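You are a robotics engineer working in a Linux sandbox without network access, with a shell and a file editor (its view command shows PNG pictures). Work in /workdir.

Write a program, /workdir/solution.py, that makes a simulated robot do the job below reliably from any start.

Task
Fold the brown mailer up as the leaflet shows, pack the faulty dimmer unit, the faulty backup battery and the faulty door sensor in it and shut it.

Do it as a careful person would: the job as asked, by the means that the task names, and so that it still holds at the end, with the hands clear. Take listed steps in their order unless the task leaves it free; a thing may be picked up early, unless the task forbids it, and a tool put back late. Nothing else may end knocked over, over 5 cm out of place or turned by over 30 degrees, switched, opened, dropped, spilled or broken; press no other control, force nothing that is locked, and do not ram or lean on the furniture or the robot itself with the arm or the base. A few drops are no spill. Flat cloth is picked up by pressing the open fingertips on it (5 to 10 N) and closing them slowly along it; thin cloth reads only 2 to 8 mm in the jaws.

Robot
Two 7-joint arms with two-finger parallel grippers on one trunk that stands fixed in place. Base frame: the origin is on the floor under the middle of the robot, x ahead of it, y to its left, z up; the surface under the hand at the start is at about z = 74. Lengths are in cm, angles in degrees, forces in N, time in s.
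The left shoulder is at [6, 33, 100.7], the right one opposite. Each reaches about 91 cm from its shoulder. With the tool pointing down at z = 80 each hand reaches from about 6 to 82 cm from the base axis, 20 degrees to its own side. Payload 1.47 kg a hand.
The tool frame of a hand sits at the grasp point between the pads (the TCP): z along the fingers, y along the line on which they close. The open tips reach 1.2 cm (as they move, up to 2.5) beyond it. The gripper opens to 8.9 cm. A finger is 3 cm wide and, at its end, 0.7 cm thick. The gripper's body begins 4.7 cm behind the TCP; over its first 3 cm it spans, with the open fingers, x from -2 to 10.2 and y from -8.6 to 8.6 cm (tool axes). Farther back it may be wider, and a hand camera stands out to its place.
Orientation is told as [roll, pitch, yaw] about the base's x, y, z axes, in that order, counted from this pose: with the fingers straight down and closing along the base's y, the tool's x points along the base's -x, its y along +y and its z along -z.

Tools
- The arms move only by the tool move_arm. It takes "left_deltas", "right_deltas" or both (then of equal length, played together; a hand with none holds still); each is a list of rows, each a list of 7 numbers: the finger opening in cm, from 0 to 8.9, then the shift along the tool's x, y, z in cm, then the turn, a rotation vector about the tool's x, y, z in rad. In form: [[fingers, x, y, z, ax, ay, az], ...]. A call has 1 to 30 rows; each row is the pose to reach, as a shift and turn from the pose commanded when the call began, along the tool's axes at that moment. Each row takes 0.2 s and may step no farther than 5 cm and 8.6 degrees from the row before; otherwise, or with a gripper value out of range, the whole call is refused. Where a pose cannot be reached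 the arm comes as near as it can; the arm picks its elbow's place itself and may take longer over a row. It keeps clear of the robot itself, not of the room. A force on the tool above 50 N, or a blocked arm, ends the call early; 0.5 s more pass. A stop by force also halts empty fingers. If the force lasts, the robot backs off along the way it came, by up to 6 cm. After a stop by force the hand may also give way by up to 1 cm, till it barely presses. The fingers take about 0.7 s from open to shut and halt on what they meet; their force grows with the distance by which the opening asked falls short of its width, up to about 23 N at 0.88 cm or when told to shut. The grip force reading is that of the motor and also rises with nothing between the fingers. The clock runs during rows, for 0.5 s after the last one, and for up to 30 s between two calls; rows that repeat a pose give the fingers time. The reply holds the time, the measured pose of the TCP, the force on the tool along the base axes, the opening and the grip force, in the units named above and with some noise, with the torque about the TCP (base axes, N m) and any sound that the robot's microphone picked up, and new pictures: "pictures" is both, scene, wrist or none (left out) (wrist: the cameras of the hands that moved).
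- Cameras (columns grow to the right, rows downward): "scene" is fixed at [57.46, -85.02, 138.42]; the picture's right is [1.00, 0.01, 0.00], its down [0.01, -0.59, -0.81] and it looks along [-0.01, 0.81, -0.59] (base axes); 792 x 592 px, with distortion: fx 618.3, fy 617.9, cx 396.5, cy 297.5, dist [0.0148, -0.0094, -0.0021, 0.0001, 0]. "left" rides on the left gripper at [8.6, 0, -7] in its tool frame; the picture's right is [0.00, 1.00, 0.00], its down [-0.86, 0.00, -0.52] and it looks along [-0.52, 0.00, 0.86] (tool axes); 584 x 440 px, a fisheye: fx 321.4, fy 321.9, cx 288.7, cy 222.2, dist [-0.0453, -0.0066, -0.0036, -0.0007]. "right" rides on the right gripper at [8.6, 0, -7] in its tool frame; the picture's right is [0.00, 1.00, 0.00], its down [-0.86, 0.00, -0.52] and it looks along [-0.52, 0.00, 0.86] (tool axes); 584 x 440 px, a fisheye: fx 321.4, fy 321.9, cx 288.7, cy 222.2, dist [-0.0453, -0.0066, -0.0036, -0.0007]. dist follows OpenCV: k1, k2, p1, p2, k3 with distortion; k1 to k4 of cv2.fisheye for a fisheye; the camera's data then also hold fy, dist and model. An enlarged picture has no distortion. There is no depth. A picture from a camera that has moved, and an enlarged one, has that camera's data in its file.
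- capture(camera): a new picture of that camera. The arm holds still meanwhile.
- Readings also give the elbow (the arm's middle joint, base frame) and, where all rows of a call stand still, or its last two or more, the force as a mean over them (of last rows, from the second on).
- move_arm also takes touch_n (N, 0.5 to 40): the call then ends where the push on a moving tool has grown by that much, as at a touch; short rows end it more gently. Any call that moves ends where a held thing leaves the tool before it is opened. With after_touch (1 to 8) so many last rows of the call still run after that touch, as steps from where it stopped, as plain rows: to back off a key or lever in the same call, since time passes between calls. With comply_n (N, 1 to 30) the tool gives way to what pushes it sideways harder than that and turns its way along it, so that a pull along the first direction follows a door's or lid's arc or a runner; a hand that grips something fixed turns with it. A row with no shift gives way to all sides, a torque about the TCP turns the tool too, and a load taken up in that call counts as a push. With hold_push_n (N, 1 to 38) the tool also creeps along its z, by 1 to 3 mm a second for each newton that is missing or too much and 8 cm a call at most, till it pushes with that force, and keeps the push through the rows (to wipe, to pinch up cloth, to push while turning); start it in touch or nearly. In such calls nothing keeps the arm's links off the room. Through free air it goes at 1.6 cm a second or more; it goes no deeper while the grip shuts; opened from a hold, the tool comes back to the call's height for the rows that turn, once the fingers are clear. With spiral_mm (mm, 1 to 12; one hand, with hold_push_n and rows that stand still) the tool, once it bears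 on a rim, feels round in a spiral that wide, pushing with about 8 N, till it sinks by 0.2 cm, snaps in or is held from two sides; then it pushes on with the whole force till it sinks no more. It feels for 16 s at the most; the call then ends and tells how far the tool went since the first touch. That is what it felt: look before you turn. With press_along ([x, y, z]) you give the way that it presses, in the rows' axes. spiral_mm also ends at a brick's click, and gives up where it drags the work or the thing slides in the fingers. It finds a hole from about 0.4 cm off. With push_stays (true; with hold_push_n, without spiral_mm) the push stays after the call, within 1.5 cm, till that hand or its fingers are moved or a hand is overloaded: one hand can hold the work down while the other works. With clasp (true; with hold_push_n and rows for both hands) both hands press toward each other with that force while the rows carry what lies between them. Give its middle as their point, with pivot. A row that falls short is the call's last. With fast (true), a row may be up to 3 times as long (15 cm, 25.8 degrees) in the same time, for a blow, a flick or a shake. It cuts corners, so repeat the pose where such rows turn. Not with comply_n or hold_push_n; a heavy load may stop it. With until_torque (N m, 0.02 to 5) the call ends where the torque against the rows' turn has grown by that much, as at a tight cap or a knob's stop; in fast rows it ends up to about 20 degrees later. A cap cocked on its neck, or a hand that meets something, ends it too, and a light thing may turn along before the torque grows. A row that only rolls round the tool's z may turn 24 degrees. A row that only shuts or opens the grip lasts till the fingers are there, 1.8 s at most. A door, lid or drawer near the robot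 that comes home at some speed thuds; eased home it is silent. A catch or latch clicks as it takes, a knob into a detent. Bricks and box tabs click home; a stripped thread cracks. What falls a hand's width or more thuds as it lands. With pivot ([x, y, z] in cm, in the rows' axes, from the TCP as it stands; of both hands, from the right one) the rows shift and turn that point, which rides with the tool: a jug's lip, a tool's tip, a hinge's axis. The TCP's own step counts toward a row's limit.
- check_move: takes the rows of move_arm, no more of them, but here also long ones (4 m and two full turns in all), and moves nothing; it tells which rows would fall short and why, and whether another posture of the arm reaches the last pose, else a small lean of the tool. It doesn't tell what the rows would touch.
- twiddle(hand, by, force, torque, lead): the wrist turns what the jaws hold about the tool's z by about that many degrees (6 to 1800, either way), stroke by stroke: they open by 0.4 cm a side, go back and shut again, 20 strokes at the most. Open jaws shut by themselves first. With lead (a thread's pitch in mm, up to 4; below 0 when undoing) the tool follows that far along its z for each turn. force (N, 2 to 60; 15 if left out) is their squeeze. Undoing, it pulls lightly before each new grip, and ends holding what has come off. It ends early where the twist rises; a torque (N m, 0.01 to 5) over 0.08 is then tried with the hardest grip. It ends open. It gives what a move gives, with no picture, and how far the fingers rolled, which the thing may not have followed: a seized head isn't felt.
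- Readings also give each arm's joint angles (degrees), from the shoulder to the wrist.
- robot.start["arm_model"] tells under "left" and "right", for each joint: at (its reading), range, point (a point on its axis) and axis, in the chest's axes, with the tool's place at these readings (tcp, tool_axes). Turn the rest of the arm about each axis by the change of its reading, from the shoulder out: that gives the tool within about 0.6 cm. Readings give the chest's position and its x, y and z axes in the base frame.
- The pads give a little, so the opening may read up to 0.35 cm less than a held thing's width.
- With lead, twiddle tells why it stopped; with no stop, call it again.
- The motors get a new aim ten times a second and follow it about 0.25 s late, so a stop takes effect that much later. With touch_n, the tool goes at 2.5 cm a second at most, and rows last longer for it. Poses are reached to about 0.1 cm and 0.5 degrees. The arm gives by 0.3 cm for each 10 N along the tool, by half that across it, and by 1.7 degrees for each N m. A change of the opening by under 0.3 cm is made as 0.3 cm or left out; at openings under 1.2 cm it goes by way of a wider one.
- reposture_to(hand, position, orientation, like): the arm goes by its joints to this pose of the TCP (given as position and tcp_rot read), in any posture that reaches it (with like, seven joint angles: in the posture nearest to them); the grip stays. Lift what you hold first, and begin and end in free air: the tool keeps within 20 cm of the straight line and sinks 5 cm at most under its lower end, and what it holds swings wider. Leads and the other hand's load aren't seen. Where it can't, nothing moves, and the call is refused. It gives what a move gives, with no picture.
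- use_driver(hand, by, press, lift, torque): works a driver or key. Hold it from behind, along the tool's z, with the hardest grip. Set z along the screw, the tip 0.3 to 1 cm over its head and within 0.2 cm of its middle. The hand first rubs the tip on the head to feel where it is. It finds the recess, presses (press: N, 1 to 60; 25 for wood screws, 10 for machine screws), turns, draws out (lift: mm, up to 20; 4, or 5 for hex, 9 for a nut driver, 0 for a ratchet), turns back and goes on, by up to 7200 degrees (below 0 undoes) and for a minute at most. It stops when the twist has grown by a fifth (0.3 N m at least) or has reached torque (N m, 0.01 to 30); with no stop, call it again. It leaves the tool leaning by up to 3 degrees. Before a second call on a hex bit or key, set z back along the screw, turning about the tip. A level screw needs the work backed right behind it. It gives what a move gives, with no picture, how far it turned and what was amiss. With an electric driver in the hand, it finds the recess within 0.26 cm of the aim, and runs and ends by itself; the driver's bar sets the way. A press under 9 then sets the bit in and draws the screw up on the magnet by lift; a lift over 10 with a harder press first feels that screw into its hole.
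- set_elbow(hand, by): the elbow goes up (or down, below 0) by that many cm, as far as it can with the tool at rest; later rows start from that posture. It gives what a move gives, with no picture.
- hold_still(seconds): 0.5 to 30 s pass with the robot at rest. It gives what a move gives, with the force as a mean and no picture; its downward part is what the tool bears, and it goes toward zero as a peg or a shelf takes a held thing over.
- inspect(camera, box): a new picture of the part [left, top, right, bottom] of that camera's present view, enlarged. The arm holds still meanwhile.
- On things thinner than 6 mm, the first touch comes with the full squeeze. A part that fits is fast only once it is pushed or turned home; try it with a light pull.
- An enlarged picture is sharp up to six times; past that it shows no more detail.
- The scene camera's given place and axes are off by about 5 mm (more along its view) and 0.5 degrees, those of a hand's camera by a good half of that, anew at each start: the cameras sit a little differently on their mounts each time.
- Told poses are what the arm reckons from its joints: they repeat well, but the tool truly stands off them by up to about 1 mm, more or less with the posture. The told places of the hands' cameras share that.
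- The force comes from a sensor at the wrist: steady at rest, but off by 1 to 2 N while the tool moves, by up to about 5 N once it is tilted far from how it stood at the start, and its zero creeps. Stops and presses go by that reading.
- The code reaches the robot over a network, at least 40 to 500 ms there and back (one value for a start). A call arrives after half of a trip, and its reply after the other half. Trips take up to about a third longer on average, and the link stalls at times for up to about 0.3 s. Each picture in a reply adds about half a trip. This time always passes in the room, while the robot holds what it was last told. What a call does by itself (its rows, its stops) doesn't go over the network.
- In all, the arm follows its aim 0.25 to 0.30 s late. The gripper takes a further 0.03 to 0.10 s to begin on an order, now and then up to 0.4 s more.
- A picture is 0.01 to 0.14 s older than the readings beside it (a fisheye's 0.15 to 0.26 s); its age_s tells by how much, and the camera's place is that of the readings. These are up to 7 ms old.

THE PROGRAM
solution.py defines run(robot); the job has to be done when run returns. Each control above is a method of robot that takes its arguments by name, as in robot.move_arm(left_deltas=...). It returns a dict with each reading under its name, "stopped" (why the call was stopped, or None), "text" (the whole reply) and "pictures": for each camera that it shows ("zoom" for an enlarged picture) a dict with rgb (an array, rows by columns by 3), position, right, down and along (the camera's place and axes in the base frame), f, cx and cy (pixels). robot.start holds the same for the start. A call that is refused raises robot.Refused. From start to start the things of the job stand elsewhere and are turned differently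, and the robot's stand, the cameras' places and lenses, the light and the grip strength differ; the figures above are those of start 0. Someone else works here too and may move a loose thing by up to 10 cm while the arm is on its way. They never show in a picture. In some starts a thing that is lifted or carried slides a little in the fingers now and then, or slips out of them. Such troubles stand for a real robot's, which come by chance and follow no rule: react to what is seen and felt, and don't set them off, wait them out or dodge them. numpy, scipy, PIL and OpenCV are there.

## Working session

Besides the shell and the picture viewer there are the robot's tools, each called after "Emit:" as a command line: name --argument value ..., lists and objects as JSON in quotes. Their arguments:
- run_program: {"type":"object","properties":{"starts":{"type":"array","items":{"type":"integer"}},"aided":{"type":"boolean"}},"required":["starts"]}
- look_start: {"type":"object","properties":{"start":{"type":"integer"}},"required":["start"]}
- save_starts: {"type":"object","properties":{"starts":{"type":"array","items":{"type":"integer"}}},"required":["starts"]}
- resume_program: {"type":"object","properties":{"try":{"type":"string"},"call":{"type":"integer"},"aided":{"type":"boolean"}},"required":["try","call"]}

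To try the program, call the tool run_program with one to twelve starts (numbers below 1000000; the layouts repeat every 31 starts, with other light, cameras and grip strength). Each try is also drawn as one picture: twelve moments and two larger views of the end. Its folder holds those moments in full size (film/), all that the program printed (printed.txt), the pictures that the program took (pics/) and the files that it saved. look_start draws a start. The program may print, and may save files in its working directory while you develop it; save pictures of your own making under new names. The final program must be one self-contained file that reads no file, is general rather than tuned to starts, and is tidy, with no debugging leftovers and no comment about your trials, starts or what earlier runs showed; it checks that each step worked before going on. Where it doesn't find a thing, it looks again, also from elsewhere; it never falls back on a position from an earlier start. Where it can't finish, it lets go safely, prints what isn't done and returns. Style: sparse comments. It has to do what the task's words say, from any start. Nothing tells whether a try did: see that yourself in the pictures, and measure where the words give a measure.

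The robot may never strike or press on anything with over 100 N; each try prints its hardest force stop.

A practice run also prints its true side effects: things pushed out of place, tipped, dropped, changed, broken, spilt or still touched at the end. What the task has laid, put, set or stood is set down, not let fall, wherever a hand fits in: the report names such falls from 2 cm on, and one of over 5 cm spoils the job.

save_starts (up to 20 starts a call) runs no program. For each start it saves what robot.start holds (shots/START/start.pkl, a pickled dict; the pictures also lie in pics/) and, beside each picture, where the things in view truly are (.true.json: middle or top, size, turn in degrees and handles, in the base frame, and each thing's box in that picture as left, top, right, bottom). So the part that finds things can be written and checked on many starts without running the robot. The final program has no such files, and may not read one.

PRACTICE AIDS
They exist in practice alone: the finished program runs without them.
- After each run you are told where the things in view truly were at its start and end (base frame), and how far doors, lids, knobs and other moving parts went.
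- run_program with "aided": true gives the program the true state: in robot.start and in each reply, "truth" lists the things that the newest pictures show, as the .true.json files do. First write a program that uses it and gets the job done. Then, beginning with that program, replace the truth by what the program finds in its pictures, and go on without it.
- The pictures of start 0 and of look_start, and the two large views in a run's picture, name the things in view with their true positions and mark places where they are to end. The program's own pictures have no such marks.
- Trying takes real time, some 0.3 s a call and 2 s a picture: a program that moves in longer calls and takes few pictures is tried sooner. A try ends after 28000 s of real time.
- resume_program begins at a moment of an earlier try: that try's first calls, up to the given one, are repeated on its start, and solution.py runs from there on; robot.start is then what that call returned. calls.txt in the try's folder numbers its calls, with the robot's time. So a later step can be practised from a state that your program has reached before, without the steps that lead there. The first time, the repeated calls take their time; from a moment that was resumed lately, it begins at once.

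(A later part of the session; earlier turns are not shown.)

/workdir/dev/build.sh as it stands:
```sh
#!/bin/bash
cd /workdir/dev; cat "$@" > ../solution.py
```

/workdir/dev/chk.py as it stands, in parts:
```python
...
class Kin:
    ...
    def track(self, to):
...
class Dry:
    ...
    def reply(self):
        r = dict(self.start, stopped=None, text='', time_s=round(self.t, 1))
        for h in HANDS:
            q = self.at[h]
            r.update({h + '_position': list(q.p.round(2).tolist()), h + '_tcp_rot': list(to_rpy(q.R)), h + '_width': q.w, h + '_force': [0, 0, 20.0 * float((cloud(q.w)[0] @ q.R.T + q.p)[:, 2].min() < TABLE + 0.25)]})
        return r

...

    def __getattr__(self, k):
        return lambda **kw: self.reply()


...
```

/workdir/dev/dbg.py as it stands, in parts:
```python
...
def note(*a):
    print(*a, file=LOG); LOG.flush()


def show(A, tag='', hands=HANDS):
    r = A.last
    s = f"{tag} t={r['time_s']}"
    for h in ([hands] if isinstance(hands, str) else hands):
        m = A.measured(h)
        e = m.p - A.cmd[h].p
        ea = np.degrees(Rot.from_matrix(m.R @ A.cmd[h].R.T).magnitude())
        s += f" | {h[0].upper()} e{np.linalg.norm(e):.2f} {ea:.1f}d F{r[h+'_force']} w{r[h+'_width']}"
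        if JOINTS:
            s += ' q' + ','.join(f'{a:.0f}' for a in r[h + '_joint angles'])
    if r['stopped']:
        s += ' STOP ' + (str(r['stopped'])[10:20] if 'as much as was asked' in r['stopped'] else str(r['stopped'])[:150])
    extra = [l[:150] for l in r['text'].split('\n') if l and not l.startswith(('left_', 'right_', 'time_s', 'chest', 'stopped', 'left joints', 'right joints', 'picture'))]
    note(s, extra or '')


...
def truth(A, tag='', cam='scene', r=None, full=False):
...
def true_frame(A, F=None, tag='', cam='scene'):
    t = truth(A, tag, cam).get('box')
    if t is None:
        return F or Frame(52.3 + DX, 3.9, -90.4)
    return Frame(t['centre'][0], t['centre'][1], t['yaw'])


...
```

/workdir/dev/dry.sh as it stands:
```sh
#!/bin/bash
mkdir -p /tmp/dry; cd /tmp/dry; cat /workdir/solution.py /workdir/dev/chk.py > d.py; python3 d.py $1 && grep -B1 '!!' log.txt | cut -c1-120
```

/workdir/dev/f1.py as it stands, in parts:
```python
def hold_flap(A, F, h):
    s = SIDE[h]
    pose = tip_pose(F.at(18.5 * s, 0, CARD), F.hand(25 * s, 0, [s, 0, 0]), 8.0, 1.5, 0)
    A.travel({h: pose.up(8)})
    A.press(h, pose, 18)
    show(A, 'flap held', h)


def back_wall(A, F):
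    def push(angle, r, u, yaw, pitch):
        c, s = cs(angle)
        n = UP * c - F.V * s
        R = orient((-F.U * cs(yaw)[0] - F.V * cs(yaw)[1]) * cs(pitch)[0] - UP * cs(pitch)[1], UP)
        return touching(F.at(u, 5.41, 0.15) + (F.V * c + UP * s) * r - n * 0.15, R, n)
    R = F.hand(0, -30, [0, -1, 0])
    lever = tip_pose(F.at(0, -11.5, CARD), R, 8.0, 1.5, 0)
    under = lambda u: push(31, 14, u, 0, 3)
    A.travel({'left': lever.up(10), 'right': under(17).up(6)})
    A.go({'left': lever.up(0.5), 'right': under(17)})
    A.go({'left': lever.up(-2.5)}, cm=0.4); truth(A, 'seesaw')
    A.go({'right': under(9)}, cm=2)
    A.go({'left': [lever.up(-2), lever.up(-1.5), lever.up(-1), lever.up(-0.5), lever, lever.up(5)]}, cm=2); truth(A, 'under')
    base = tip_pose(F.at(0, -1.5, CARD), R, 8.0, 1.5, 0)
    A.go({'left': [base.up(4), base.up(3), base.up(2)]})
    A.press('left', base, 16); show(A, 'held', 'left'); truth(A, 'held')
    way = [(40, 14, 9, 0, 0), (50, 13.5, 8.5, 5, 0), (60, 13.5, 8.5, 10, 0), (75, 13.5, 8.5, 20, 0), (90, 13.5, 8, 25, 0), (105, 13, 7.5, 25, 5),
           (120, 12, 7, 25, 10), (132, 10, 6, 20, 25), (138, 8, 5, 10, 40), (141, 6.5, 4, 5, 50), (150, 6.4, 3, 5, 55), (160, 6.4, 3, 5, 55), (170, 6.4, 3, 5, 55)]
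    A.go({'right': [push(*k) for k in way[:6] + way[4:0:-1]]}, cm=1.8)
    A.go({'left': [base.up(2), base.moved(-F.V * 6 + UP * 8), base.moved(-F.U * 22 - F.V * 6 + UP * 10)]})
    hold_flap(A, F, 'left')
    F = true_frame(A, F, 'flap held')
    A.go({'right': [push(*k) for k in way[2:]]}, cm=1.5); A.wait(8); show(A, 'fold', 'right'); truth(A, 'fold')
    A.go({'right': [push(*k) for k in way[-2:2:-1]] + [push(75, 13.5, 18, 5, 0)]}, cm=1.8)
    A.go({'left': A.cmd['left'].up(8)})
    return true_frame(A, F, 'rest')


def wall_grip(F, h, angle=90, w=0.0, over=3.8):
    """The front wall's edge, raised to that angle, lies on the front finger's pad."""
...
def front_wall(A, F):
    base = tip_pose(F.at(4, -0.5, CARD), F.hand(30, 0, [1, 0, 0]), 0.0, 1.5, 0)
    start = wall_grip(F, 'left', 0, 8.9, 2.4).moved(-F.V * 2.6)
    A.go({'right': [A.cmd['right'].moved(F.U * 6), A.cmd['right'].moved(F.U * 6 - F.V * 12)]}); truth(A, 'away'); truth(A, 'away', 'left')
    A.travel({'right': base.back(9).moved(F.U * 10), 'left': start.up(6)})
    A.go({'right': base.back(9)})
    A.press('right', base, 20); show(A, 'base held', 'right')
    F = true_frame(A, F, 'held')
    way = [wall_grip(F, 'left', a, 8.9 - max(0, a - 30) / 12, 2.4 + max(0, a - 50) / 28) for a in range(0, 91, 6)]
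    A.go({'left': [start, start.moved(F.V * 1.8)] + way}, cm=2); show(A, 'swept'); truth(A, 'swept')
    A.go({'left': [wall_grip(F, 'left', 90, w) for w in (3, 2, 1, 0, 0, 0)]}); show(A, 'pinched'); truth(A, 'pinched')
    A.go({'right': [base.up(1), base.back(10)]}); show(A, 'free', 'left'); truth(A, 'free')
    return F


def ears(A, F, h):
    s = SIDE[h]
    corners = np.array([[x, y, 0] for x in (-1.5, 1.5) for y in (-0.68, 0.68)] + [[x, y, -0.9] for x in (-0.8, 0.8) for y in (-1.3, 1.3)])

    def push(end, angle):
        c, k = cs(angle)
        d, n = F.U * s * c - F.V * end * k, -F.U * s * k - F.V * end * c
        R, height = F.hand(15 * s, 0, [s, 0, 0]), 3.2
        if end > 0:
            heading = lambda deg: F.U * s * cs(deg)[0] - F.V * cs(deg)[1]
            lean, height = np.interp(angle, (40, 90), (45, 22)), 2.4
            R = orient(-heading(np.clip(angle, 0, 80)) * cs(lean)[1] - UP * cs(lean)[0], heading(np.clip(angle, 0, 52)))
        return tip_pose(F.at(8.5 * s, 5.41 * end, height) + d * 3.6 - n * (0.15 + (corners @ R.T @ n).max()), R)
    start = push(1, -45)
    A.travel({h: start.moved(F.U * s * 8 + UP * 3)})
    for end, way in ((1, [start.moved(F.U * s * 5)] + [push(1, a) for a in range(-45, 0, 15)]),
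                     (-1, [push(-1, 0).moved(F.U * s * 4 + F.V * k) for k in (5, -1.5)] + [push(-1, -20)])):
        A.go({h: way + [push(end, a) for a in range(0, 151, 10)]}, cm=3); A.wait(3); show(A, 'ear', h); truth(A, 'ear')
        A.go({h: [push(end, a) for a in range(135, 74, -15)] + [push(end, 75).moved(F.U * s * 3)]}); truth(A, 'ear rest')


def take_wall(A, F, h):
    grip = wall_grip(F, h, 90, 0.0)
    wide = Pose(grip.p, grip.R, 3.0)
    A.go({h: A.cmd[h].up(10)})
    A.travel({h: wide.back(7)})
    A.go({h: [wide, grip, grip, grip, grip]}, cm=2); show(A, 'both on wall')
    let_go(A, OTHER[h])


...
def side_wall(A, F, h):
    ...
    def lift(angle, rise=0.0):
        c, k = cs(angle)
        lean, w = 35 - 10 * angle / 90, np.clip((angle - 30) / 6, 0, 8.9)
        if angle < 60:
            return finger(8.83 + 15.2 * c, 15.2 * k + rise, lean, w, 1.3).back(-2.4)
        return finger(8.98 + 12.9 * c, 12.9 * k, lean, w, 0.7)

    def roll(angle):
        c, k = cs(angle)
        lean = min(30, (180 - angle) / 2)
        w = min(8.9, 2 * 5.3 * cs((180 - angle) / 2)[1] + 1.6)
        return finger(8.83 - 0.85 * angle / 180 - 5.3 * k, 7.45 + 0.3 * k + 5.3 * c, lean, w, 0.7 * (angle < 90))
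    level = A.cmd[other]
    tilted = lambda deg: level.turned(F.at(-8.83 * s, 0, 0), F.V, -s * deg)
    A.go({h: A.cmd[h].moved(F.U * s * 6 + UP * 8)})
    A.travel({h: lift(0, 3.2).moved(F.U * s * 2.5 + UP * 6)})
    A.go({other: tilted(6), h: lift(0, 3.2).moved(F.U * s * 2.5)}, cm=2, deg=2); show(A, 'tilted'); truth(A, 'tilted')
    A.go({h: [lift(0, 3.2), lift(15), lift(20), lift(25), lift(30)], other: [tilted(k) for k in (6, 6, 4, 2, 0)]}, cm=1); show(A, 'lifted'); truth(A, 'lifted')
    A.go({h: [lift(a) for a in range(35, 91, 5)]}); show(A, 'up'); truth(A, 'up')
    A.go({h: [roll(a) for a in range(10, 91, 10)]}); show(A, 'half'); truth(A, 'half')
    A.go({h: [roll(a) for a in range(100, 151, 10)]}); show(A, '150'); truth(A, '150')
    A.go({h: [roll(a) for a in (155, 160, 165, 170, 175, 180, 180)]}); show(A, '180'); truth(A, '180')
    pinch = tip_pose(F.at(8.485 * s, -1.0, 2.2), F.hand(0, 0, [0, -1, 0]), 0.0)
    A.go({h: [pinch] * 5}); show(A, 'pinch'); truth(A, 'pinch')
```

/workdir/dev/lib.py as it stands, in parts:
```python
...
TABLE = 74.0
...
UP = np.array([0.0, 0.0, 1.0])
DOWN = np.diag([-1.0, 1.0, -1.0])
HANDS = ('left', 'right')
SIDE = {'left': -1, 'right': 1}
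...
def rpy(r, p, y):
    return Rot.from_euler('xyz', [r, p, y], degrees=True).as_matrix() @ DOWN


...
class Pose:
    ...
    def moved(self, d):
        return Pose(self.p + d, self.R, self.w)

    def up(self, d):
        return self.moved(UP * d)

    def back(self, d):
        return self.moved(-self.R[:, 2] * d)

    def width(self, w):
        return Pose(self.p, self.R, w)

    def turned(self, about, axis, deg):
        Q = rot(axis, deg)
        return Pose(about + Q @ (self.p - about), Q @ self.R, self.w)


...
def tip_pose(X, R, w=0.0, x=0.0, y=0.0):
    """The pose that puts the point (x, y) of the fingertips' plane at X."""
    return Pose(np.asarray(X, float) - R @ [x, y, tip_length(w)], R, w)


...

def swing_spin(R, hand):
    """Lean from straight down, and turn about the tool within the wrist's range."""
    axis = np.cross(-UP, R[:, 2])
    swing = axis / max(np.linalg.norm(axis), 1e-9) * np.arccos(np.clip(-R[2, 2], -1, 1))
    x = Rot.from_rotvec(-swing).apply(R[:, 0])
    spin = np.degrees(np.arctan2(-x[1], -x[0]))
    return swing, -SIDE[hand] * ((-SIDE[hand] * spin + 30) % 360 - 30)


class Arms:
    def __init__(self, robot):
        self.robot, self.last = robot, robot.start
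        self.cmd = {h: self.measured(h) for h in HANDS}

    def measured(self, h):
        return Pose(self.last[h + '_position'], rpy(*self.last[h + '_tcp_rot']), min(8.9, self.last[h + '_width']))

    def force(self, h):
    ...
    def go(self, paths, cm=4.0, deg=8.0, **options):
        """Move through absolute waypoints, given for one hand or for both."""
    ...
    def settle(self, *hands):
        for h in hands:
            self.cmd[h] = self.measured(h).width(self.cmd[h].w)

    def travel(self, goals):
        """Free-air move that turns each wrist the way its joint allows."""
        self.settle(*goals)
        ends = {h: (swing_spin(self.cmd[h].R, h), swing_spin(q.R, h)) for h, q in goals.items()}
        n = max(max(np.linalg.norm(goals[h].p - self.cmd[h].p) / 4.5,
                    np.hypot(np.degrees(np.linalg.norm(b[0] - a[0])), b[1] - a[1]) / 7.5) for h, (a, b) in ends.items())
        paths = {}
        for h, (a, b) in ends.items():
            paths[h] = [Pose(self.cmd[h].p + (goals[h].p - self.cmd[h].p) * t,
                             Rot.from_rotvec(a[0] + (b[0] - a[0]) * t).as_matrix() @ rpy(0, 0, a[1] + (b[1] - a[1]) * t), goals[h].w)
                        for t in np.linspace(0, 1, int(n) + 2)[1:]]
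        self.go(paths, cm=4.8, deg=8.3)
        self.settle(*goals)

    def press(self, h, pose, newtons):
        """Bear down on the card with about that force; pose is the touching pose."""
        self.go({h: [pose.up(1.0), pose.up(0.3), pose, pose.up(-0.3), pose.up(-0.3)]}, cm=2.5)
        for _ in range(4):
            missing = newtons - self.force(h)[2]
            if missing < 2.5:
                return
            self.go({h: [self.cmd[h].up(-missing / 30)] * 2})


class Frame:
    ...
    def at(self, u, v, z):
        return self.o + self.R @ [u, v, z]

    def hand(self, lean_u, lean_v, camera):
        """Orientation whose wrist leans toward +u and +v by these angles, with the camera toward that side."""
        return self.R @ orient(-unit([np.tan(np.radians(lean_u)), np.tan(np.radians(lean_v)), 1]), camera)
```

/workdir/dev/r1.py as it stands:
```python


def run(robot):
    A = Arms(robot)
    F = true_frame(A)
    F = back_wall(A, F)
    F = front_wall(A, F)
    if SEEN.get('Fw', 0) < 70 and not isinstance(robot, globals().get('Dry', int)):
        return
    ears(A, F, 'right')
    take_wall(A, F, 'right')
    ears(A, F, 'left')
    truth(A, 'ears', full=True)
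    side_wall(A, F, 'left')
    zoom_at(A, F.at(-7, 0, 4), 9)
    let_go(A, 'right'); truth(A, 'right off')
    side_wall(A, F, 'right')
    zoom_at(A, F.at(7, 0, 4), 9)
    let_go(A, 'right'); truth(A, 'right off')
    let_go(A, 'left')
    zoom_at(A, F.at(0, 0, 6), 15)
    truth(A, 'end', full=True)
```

View /workdir/v/a.png

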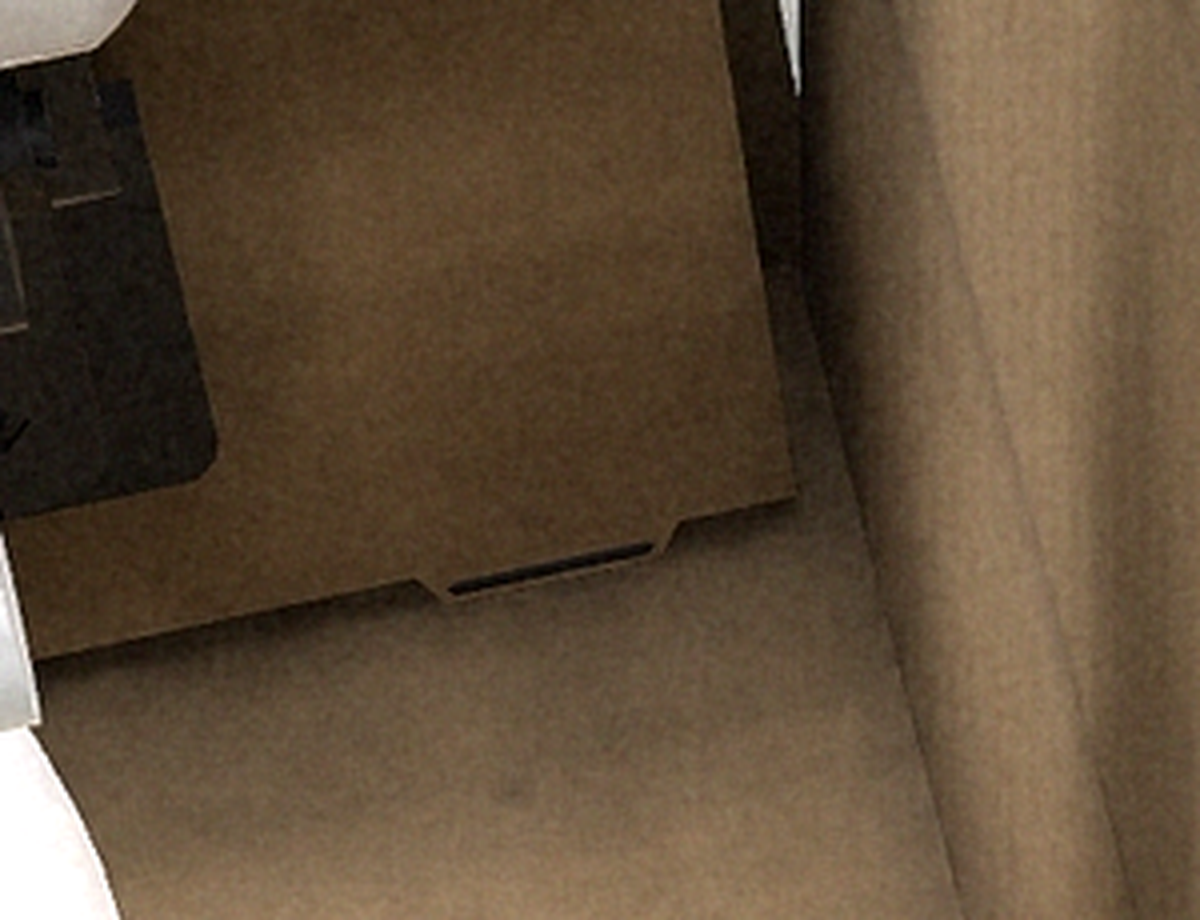

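```bash
cd /workdir && python3 - <<'E'
s=open('dev/chk.py').read()
s=s.replace("""            r.update({h + '_position'""","""            r[h + '_joint angles'] = np.degrees(self.kin[h].q).tolist()
            r.update({h + '_position'""")
s=s.replace("""    def __getattr__(self, k):""","""    def reposture_to(self, hand, position, orientation, like=None):
        self.n += 1
        self.t += 4
        q = self.at[hand] = Pose(position, rpy(*orientation), self.at[hand].w)
        K = self.kin[hand]
        K.q = np.radians(like).astype(float)
        for _ in range(3):
            e, J = K.track(q)
        if e > 0.3:
            note('   !! reposture', self.n, e)
        return self.reply()

    def __getattr__(self, k):""")
open('dev/chk.py','w').write(s)
s=open('dev/dbg.py').read()
s+='''

class Spy:
    def __init__(self, robot):
        self.robot, self.start, self.Refused, self.n = robot, robot.start, robot.Refused, 0

    def __getattr__(self, k):
        def call(**kw):
            r = getattr(self.robot, k)(**kw)
            self.n += 1
            for l in r['text'].split('\\n'):
                if l and not l.startswith(('left_', 'right_', 'time_s', 'chest', 'stopped', 'left joints', 'right joints', 'picture')) and k not in ('capture', 'inspect'):
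                    note('     #', self.n, k, l[:140])
            odd = {a: b for a, b in r.items() if a not in self.start and a not in ('truth',) and not a.startswith(('left_', 'right_'))}
            if odd:
                note('     #', self.n, str(odd)[:140])
            return r
        return call
'''
s=s.replace("""    extra = [l[:150] for l in r['text'].split('\\n') if l and not l.startswith(('left_', 'right_', 'time_s', 'chest', 'stopped', 'left joints', 'right joints', 'picture'))]
    note(s, extra or '')""","""    note(f'[{getattr(A.robot, "n", 0)}]', s)""")
open('dev/dbg.py','w').write(s)
s=open('dev/lib.py').read()
s=s.replace("""    def press(self, h, pose, newtons):""","""    def posture(self, h, pose, like):
        angles = Rot.from_matrix(pose.R @ DOWN).as_euler('xyz', degrees=True)
        self.last = self.robot.reposture_to(hand=h, position=pose.p.tolist(), orientation=angles.tolist(), like=list(like))
        self.settle(h)

    def press(self, h, pose, newtons):""")
open('dev/lib.py','w').write(s)
s=open('dev/r1.py').read()
s=s.replace("""    A = Arms(robot)
""","""    A = Arms(Spy(robot))
    for h in HANDS:
        A.posture(h, Pose([48, -28 * SIDE[h], 100], rpy(0, 0, -SIDE[h] * 45), 0), [5, 5, 0, 112, 0, 68, -130])
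    show(A, 'ready')
""")
open('dev/r1.py','w').write(s)
E
dev/build.sh lib.py dbg.py f1.py r1.py; dev/dry.sh; grep -v '   T' /tmp/dry/log.txt | sed -E 's/ e0.00 0.0d F\[[^]]*\] w[0-9.]*//g' | cut -c1-130
```

```text
   T right off  
   !! reach 51 (23.3, 'right', 29, [-44.0, 114.0, 120.0, 116.0, 87.0, -95.0, -175.0])
   !! reach 52 (36.4, 'right', 4, [-68.0, 104.0, 102.0, 132.0, 86.0, -68.0, -175.0])
[2] ready t=8 | L q6,-10,1,122,0,68,-128 | R q6,-10,0,122,0,68,-128
[12] held t=23.0 | L e0.01 0.0d F[0, 0, 20.0] w8.0 q12,28,22,124,-86,24,-71
[18] flap held t=42.2 | L e0.01 0.0d F[0, 0, 20.0] w8.0 q21,24,-16,126,52,41,53
[21] fold t=48.0 | R e0.01 0.0d F[0, 0, 0.0] w0.0 q16,31,14,114,53,32,-112
[31] base held t=66.2 | R e0.01 0.0d F[0, 0, 20.0] w0.0 q13,31,19,118,44,24,79
[33] swept t=71.0 | L e0.01 0.0d F[0, 0, 0.0] w3.9000000000000004 q42,17,-18,129,44,34,77 | R e0.01 0.0d F[0, 0, 20.0] w0.0 q13,31
[35] pinched t=73.0 | L e0.01 0.0d F[0, 0, 0.0] w0.0 q43,14,-18,133,44,33,78 | R e0.01 0.0d F[0, 0, 20.0] w0.0 q13,31,19,118,44,24
[37] free t=74.6 | L e0.01 0.0d F[0, 0, 0.0] w0.0 q43,14,-18,133,44,33,78
[41] ear t=82.4 | R q30,43,16,89,142,-36,29
[46] ear t=90.8 | R e0.01 0.0d F[0, 0, 0.0] w0.0 q-7,66,70,83,123,-61,-24
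[52] both on wall t=97.8 | L e0.01 0.0d F[0, 0, 0.0] w0.0 q43,14,-18,133,44,33,78 | R q-13,64,74,95,122,-54,-18
[56] ear t=107.8 | L q5,38,38,106,119,-35,41
[61] ear t=116.2 | L e0.01 0.0d F[0, 0, 0.0] w0.0 q30,18,-7,127,30,33,88
[69] tilted t=130.0 | L e0.01 0.0d F[0, 0, 20.0] w0.0 q-83,71,73,124,-46,49,-164 | R e0.01 0.0d F[0, 0, 0.0] w0.0 q-20,65,77,100,1
[71] lifted t=132.8 | L e0.01 0.0d F[0, 0, 0.0] w0.0 q-82,77,83,126,-56,58,-148 | R q-13,65,75,95,120,-55,-17
[73] up t=136.0 | L q-69,73,91,125,-59,61,-131 | R q-13,65,75,95,120,-55,-17
[75] half t=138.6 | L e0.01 0.0d F[0, 0, 0.0] w8.9 q-60,77,81,124,-66,50,-126 | R q-13,65,75,95,120,-55,-17
[77] 150 t=140.6 | L e0.01 0.0d F[0, 0, 0.0] w4.34348187808672 q-52,68,79,121,-68,57,-119 | R q-13,65,75,95,120,-55,-17
[79] 180 t=142.8 | L e0.01 0.0d F[0, 0, 0.0] w1.6 q-42,61,77,117,-68,67,-114 | R q-13,65,75,95,120,-55,-17
[81] pinch t=144.6 | L e0.01 0.0d F[0, 0, 0.0] w0.0 q-42,61,77,117,-68,67,-114 | R q-13,65,75,95,120,-55,-17
   !! reach 51 (23.3, 'right', 29, [-44.0, 114.0, 120.0, 116.0, 87.0, -95.0, -175.0])
   !! reach 52 (36.4, 'right', 4, [-68.0, 104.0, 102.0, 132.0, 86.0, -68.0, -175.0])
[89] tilted t=158.4 | L e0.01 0.0d F[0, 0, 0.0] w0.0 q-47,64,79,119,-68,63,-116 | R q-72,61,68,130,-38,35,-161
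[91] lifted t=161.2 | L e0.01 0.0d F[0, 0, 0.0] w0.0 q-42,61,77,117,-68,67,-113 | R e0.01 0.0d F[0, 0, 0.0] w0.0 q-71,66,79,129,-5
[93] up t=164.4 | L e0.01 0.0d F[0, 0, 0.0] w0.0 q-42,61,77,117,-68,67,-113 | R e0.01 0.0d F[0, 0, 0.0] w8.9 q-57,63,85,124,-54,50
[95] half t=167.0 | L e0.01 0.0d F[0, 0, 0.0] w0.0 q-42,61,77,117,-68,67,-113 | R q-46,68,76,120,-62,40,-120
[97] 150 t=169.0 | L e0.01 0.0d F[0, 0, 0.0] w0.0 q-42,61,77,117,-68,67,-113 | R e0.01 0.0d F[0, 0, 0.0] w4.34348187808672 q-37,61
[99] 180 t=171.2 | L e0.01 0.0d F[0, 0, 0.0] w0.0 q-42,61,77,117,-68,67,-113 | R q-26,56,70,109,-61,63,-110
[101] pinch t=173.0 | L e0.01 0.0d F[0, 0, 0.0] w0.0 q-42,61,77,117,-68,67,-113 | R e0.01 0.0d F[0, 0, 0.0] w0.0 q-26,57,70,109,-6
```

```bash
cd /workdir && python3 - <<'E'
s=open('dev/lib.py').read()
a=s.index("    def travel(self, goals):"); b=s.index("    def press(self, h, pose, newtons):")
s=s[:a]+'''    def posture(self, h, pose):
        """Go through free air to a pose, with the elbow up and the wrist unwound."""
        swing = Rot.align_vectors([-UP], [pose.R[:, 2]])[0]
        x = swing.apply(pose.R[:, 0])
        spin = (-SIDE[h] * np.degrees(np.arctan2(-x[1], -x[0])) + 30) % 360 - 30
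        turn = np.degrees(np.arctan2(33 + SIDE[h] * pose.p[1], pose.p[0] - 6))
        like = [turn, 10, 0, 115, 0, 60, float(np.clip(turn + spin - 180, -160, 160))]
        angles = Rot.from_matrix(pose.R @ DOWN).as_euler('xyz', degrees=True)
        self.last = self.robot.reposture_to(hand=h, position=pose.p.tolist(), orientation=angles.tolist(), like=like)
        self.settle(h)

    def enter(self, h, pose):
        """Reach a pose by way of the hand's own side, where it has room to turn."""
        at = self.cmd[h]
        side = np.array([50.0, -29.0 * SIDE[h], TABLE + 24])
        if np.linalg.norm(at.p - side) > 3:
            self.go({h: [Pose([at.p[0], side[1], max(at.p[2], TABLE + 12)], at.R, at.w), Pose(side, at.R, pose.w)]}, cm=4.8)
        self.posture(h, Pose(side, pose.R, pose.w))
        self.go({h: [Pose([pose.p[0], side[1], max(pose.p[2], TABLE + 12)], pose.R, pose.w), pose]}, cm=4.8)

'''+s[b:]
a=s.index("def swing_spin"); b=s.index("class Arms")
s=s[:a]+s[b:]
open('dev/lib.py','w').write(s)

s=open('dev/f1.py').read()
s=s.replace("A.travel({h: pose.up(8)})","A.enter(h, pose.up(8))")
s=s.replace("A.travel({'left': lever.up(10), 'right': under(17).up(6)})","A.enter('left', lever.up(10))\n    A.enter('right', under(22).up(6))")
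s=s.replace("(150, 6.4, 3, 5, 55), (160, 6.4, 3, 5, 55), (170, 6.4, 3, 5, 55)]","(150, 6.4, 3, 5, 55), (158, 6.4, 3, 5, 55)]")
s=s.replace("""    A.go({'right': [A.cmd['right'].moved(F.U * 6), A.cmd['right'].moved(F.U * 6 - F.V * 12)]}); truth(A, 'away'); truth(A, 'away', 'left')
    A.travel({'right': base.back(9).moved(F.U * 10), 'left': start.up(6)})
    A.go({'right': base.back(9)})
""","""    A.enter('right', base.back(9).moved(-F.V * 2)); truth(A, 'in')
    A.go({'right': base.back(3)})
""")
s=s.replace("""    F = true_frame(A, F, 'held')
    way = [wall_grip""","""    F = true_frame(A, F, 'held')
    start = wall_grip(F, 'left', 0, 8.9, 2.4).moved(-F.V * 2.6)
    A.enter('left', start.up(9))
    way = [wall_grip""")
s=s.replace("""    start = wall_grip(F, 'left', 0, 8.9, 2.4).moved(-F.V * 2.6)
    A.enter('right'""","""    A.enter('right'""")
s=s.replace("""    start = push(1, -45)
    A.travel({h: start.moved(F.U * s * 8 + UP * 3)})""","""    start = push(1, -60)
    A.enter(h, start.moved(F.U * s * 10 + UP * 3))""")
s=s.replace("for a in range(-45, 0, 15)","for a in range(-60, 0, 15)")
s=s.replace("""    A.go({h: A.cmd[h].up(10)})
    A.travel({h: wide.back(7)})""","""    A.enter(h, wide.back(7))""")
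s=s.replace("""    A.go({h: A.cmd[h].moved(F.U * s * 6 + UP * 8)})
    A.travel({h: lift(0, 3.2).moved(F.U * s * 2.5 + UP * 6)})""","""    A.enter(h, lift(0, 3.2).moved(F.U * s * 2.5 + UP * 6))""")
a=s.index("    A.go({h: [roll(a) for a in (155")
s=s[:a]+'''    pinch = tip_pose(F.at(8.485 * s, -1.0, 1.8), F.hand(0, 0, [0, -1, 0]), 0.0)
    rocked = lambda deg, w=0: pinch.turned(F.at(8.83 * s, 0, 0), F.V, s * deg).width(w)
    A.go({h: [roll(155), roll(160)]}); show(A, '160'); truth(A, '160')
    A.go({h: [tip_pose(F.at(7.6 * s, -1.0, 1.8), pinch.R, 3.0), tip_pose(F.at(7.8 * s, -1.0, 1.8), pinch.R, 2.4)]}); show(A, 'near'); truth(A, 'near')
    A.go({h: [rocked(k, w).moved(-F.U * s * w / 4) for k, w in ((3, 2), (6, 1.5), (9, 0), (12, 0), (12, 0), (12, 0))]}); show(A, 'rock'); truth(A, 'rock')
    A.go({h: [rocked(k) for k in (9, 6, 3, 0, 0)]}); show(A, 'pinch'); truth(A, 'pinch')
'''
open('dev/f1.py','w').write(s)
s=open('dev/r1.py').read()
a=s.index("    for h in HANDS:"); b=s.index("    F = true_frame(A)")
s=s[:a]+s[b:]
open('dev/r1.py','w').write(s)
s=open('dev/dbg.py').read()
s=s.replace("""s += f" | {h[0].upper()} e{np.linalg.norm(e):.2f} {ea:.1f}d F{r[h+'_force']} w{r[h+'_width']}\"""","""s += f" | {h[0].upper()}" + (f" e{np.linalg.norm(e):.1f} {ea:.0f}d" if np.linalg.norm(e) > 0.25 or ea > 1.2 else '')
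        s += (' F' + ','.join(f'{a:.0f}' for a in r[h + '_force']) if np.abs(r[h + '_force']).max() > 2.5 else '') + f" w{r[h+'_width']:.2f}\"""")
open('dev/dbg.py','w').write(s)
E
dev/build.sh lib.py dbg.py f1.py r1.py; dev/dry.sh; grep -v '   T' /tmp/dry/log.txt | cut -c1-130
```

```text
[15] held t=27.6 | L F0,0,20 w8.00 q-6,34,42,124,-93,34,-71
[22] flap held t=45.2 | L F0,0,20 w8.00 q2,23,4,127,43,36,59
[25] fold t=50.8 | R w0.00 q21,29,8,114,54,35,-112
[35] base held t=69.0 | R F0,0,20 w0.00 q18,30,14,117,48,26,77
[40] swept t=82.6 | L w3.90 q41,17,-18,129,44,34,78 | R F0,0,20 w0.00 q18,30,14,117,48,26,77
[42] pinched t=84.6 | L w0.00 q42,14,-17,133,44,33,78 | R F0,0,20 w0.00 q18,30,14,117,48,26,77
[44] free t=86.2 | L w0.00 q42,14,-17,133,44,33,78
[50] ear t=101.2 | R w0.00 q28,43,19,89,138,-37,32
[55] ear t=109.6 | R w0.00 q-7,66,70,83,123,-61,-24
[62] both on wall t=122.8 | L w0.00 q42,14,-17,133,44,33,78 | R w0.00 q19,19,15,128,28,26,99
[68] ear t=139.4 | L w0.00 q14,36,25,104,132,-31,32
[73] ear t=147.8 | L w0.00 q-22,65,74,94,122,-60,-28
[81] tilted t=158.8 | L F0,0,20 w0.00 q96,-76,-105,124,-51,53,-161 | R w0.00 q12,18,21,130,40,25,86
[83] lifted t=161.6 | L w0.00 q98,-79,-96,126,-58,59,-147 | R w0.00 q19,19,15,128,28,26,99
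[85] up t=164.8 | L w8.90 q111,-74,-89,125,-60,62,-131 | R w0.00 q19,19,15,128,28,26,99
[87] half t=167.4 | L w8.90 q120,-78,-98,124,-67,51,-126 | R w0.00 q19,19,15,128,28,26,99
[89] 150 t=169.4 | L w4.34 q128,-69,-100,121,-69,58,-119 | R w0.00 q19,19,15,128,28,26,99
[91] 160 t=170.6 | L w3.44 q131,-67,-100,120,-69,61,-117 | R w0.00 q19,19,15,128,28,26,99
[93] near t=172.0 | L w2.40 q139,-63,-102,116,-70,69,-112 | R w0.00 q19,19,15,128,28,26,99
[95] rock t=174.0 | L w0.00 q128,-70,-100,121,-71,61,-118 | R w0.00 q19,19,15,128,28,26,99
[97] pinch t=175.8 | L w0.00 q138,-65,-101,116,-71,70,-112 | R w0.00 q19,19,15,128,28,26,99
[105] tilted t=187.6 | L w0.00 q132,-68,-99,119,-72,66,-115 | R F0,0,20 w0.00 q104,-71,-108,128,-51,42,-152
[107] lifted t=190.4 | L w0.00 q137,-67,-100,116,-73,72,-112 | R w0.00 q108,-73,-99,128,-57,49,-139
[109] up t=193.6 | L w0.00 q137,-67,-100,116,-73,72,-112 | R w8.90 q122,-67,-93,123,-58,54,-123
[111] half t=196.2 | L w0.00 q137,-67,-100,116,-73,72,-112 | R w8.90 q133,-73,-102,120,-66,44,-117
[113] 150 t=198.2 | L w0.00 q137,-67,-100,116,-73,72,-112 | R w4.34 q142,-67,-104,115,-67,54,-111
[115] 160 t=199.4 | L w0.00 q137,-67,-100,116,-73,72,-112 | R w3.44 q145,-65,-104,113,-67,59,-110
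[117] near t=200.8 | L w0.00 q137,-67,-100,116,-73,72,-112 | R w2.40 q153,-64,-105,107,-68,69,-107
[119] rock t=202.8 | L w0.00 q137,-67,-100,116,-73,72,-112 | R w0.00 q141,-70,-101,115,-72,61,-110
[121] pinch t=204.6 | L w0.00 q137,-67,-100,116,-73,72,-112 | R w0.00 q151,-67,-102,108,-71,72,-106
```

```bash
cd /workdir && python3 - <<'E'
s=open('dev/lib.py').read()
s=s.replace("""        like = [turn, 10, 0, 115, 0, 60, float(np.clip(turn + spin - 180, -160, 160))]
""","""        out = np.clip(60 - turn - spin, 0, 55)
        like = [turn - out, 10 + 0.6 * out, 1.2 * out, 120, -0.7 * out, 55, np.clip(turn + spin - 180, -150, 160)]
""").replace("like=like)","like=np.array(like).tolist())")
open('dev/lib.py','w').write(s)
E
dev/build.sh lib.py dbg.py f1.py r1.py; dev/dry.sh; grep -v '   T' /tmp/dry/log.txt | cut -c1-130 | sed -n '1,2p;12,14p;21,22p'
```

```text
[15] held t=27.6 | L F0,0,20 w8.00 q-108,-32,141,131,-31,-1,-108
[22] flap held t=45.2 | L F0,0,20 w8.00 q2,23,4,127,43,36,59
[73] ear t=147.8 | L w0.00 q-22,65,74,94,122,-60,-28
[81] tilted t=158.8 | L F0,0,20 w0.00 q-85,79,76,123,-54,55,-159 | R w0.00 q12,18,21,130,40,25,86
[83] lifted t=161.6 | L w0.00 q-82,81,85,126,-59,60,-147 | R w0.00 q19,19,15,128,28,26,99
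[97] pinch t=175.8 | L w0.00 q-42,62,77,116,-69,67,-113 | R w0.00 q19,19,15,128,28,26,99
[105] tilted t=187.6 | L w0.00 q-47,64,78,119,-69,63,-116 | R F0,0,20 w0.00 q-77,75,74,128,-55,45,-150
```

Emit:
run_program --starts '[261]' --aided true

```text
start 261: the program ran to its end; ended at 246 s after 137 calls; force stops 0; side effects: returns box right inner is still touched; returns box left side is still touched; returns box left inner is still touched; picture: runs/017_start261/film.png
truly, at the start (base frame, cm): brown mailer middle [52.3, 3.9, 74.1], turned -90.0 degrees; faulty dimmer unit middle [59.7, 32.6, 74.9], turned -98.0 degrees; brown mailer inside top [52.7, 3.9, 74.3], turned -90.0 degrees; faulty backup battery middle [68.5, 33.3, 74.8], turned 136.0 degrees; faulty door sensor middle [63.1, -23.9, 74.8], turned -87.0 degrees; brown mailer left inner wall middle [52.4, 24.3, 74.1], turned to 0.0 degrees (shut 90.0, open 0.0); brown mailer left wall top middle [52.4, 20.4, 74.1], turned to 0.0 degrees (shut 90.0, open 0.0); brown mailer right front ear middle [43.3, -6.9, 74.1], turned to -0.0 degrees (shut 90.0, open 0.0); brown mailer right inner wall middle [52.2, -16.5, 74.1], turned to 0.0 degrees (shut 90.0, open 0.0); brown mailer right wall top middle [52.2, -12.6, 74.1], turned to 0.0 degrees (shut 90.0, open 0.0); brown mailer left outer wall middle [52.4, 16.4, 74.1], turned to -0.0 degrees (shut 90.0, open 0.0); brown mailer left back ear middle [61.3, 14.7, 74.1], turned to 0.0 degrees (shut 90.0, open 0.0); brown mailer right outer wall middle [52.2, -8.6, 74.1], turned to -0.0 degrees (shut 90.0, open 0.0); brown mailer left lid wing middle [70.3, 14.2, 74.1], turned to 0.0 degrees (shut 90.0, open 0.0); brown mailer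 left front ear middle [43.5, 14.8, 74.1], turned to -0.0 degrees (shut 90.0, open 0.0); brown mailer front wall middle [43.3, 3.9, 74.1], turned to -0.0 degrees (shut 90.0, open 0.0)
truly, at the end (base frame, cm): brown mailer middle [50.8, 7.4, 77.6], turned -93.0 degrees; faulty dimmer unit middle [60.7, 32.6, 74.9], turned -88.0 degrees; brown mailer inside top [51.2, 7.3, 77.7], turned -93.0 degrees; faulty backup battery middle [68.5, 33.3, 74.8], turned 136.0 degrees; faulty door sensor middle [63.1, -23.9, 74.8], turned -87.0 degrees; brown mailer left outer wall middle [51.2, 14.1, 84.4], turned to 89.4 degrees (shut 90.0, open 0.0); brown mailer left inner wall middle [51.1, 12.0, 84.4], turned to 107.9 degrees (shut 90.0, open 0.0); brown mailer left wall top middle [51.1, 12.4, 87.9], turned to 48.0 degrees (shut 90.0, open 0.0); brown mailer left front ear middle [47.3, 13.8, 84.6], turned to 89.3 degrees (shut 90.0, open 0.0); brown mailer left back ear middle [54.8, 13.5, 84.5], turned to 89.3 degrees (shut 90.0, open 0.0); brown mailer right inner wall middle [50.2, -4.1, 80.7], turned to 77.3 degrees (shut 90.0, open 0.0); brown mailer right wall top middle [50.1, -7.0, 78.4], turned to 36.2 degrees (shut 90.0, open 0.0); brown mailer right front ear middle [46.4, -2.0, 77.8], turned to 83.4 degrees (shut 90.0, open 0.0); brown mailer right back ear middle [54.0, -2.5, 77.7], turned to 80.1 degrees (shut 90.0, open 0.0); brown mailer right lid wing middle [57.6, -7.4, 84.8], turned to 1.2 degrees (shut 90.0, open 0.0); brown mailer right outer wall middle [50.2, -3.8, 76.1], turned to 55.8 degrees (shut 90.0, open 0.0)
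truly, parts that move: brown mailer left inner wall turns from 90 (shut) to 0 (open) degrees: 0 at the start, 0 to 122.2 on the way, 107.9 at the end; brown mailer left wall top turns from 90 (shut) to 0 (open) degrees: 0 at the start, -0.7 to 67.2 on the way, 48 at the end; brown mailer right front ear turns from 90 (shut) to 0 (open) degrees: -0 at the start, -1 to 146.8 on the way, 83.4 at the end; brown mailer right inner wall turns from 90 (shut) to 0 (open) degrees: 0 at the start, 0 to 120.6 on the way, 77.3 at the end; brown mailer right wall top turns from 90 (shut) to 0 (open) degrees: 0 at the start, 0 to 60.3 on the way, 36.2 at the end; brown mailer left outer wall turns from 90 (shut) to 0 (open) degrees: -0 at the start, -0.3 to 90.4 on the way, 89.4 at the end; brown mailer left back ear turns from 90 (shut) to 0 (open) degrees: 0 at the start, -24.8 to 142.8 on the way, 89.3 at the end; brown mailer right outer wall turns from 90 (shut) to 0 (open) degrees: -0 at the start, -0.1 to 90.3 on the way, 55.8 at the end
```

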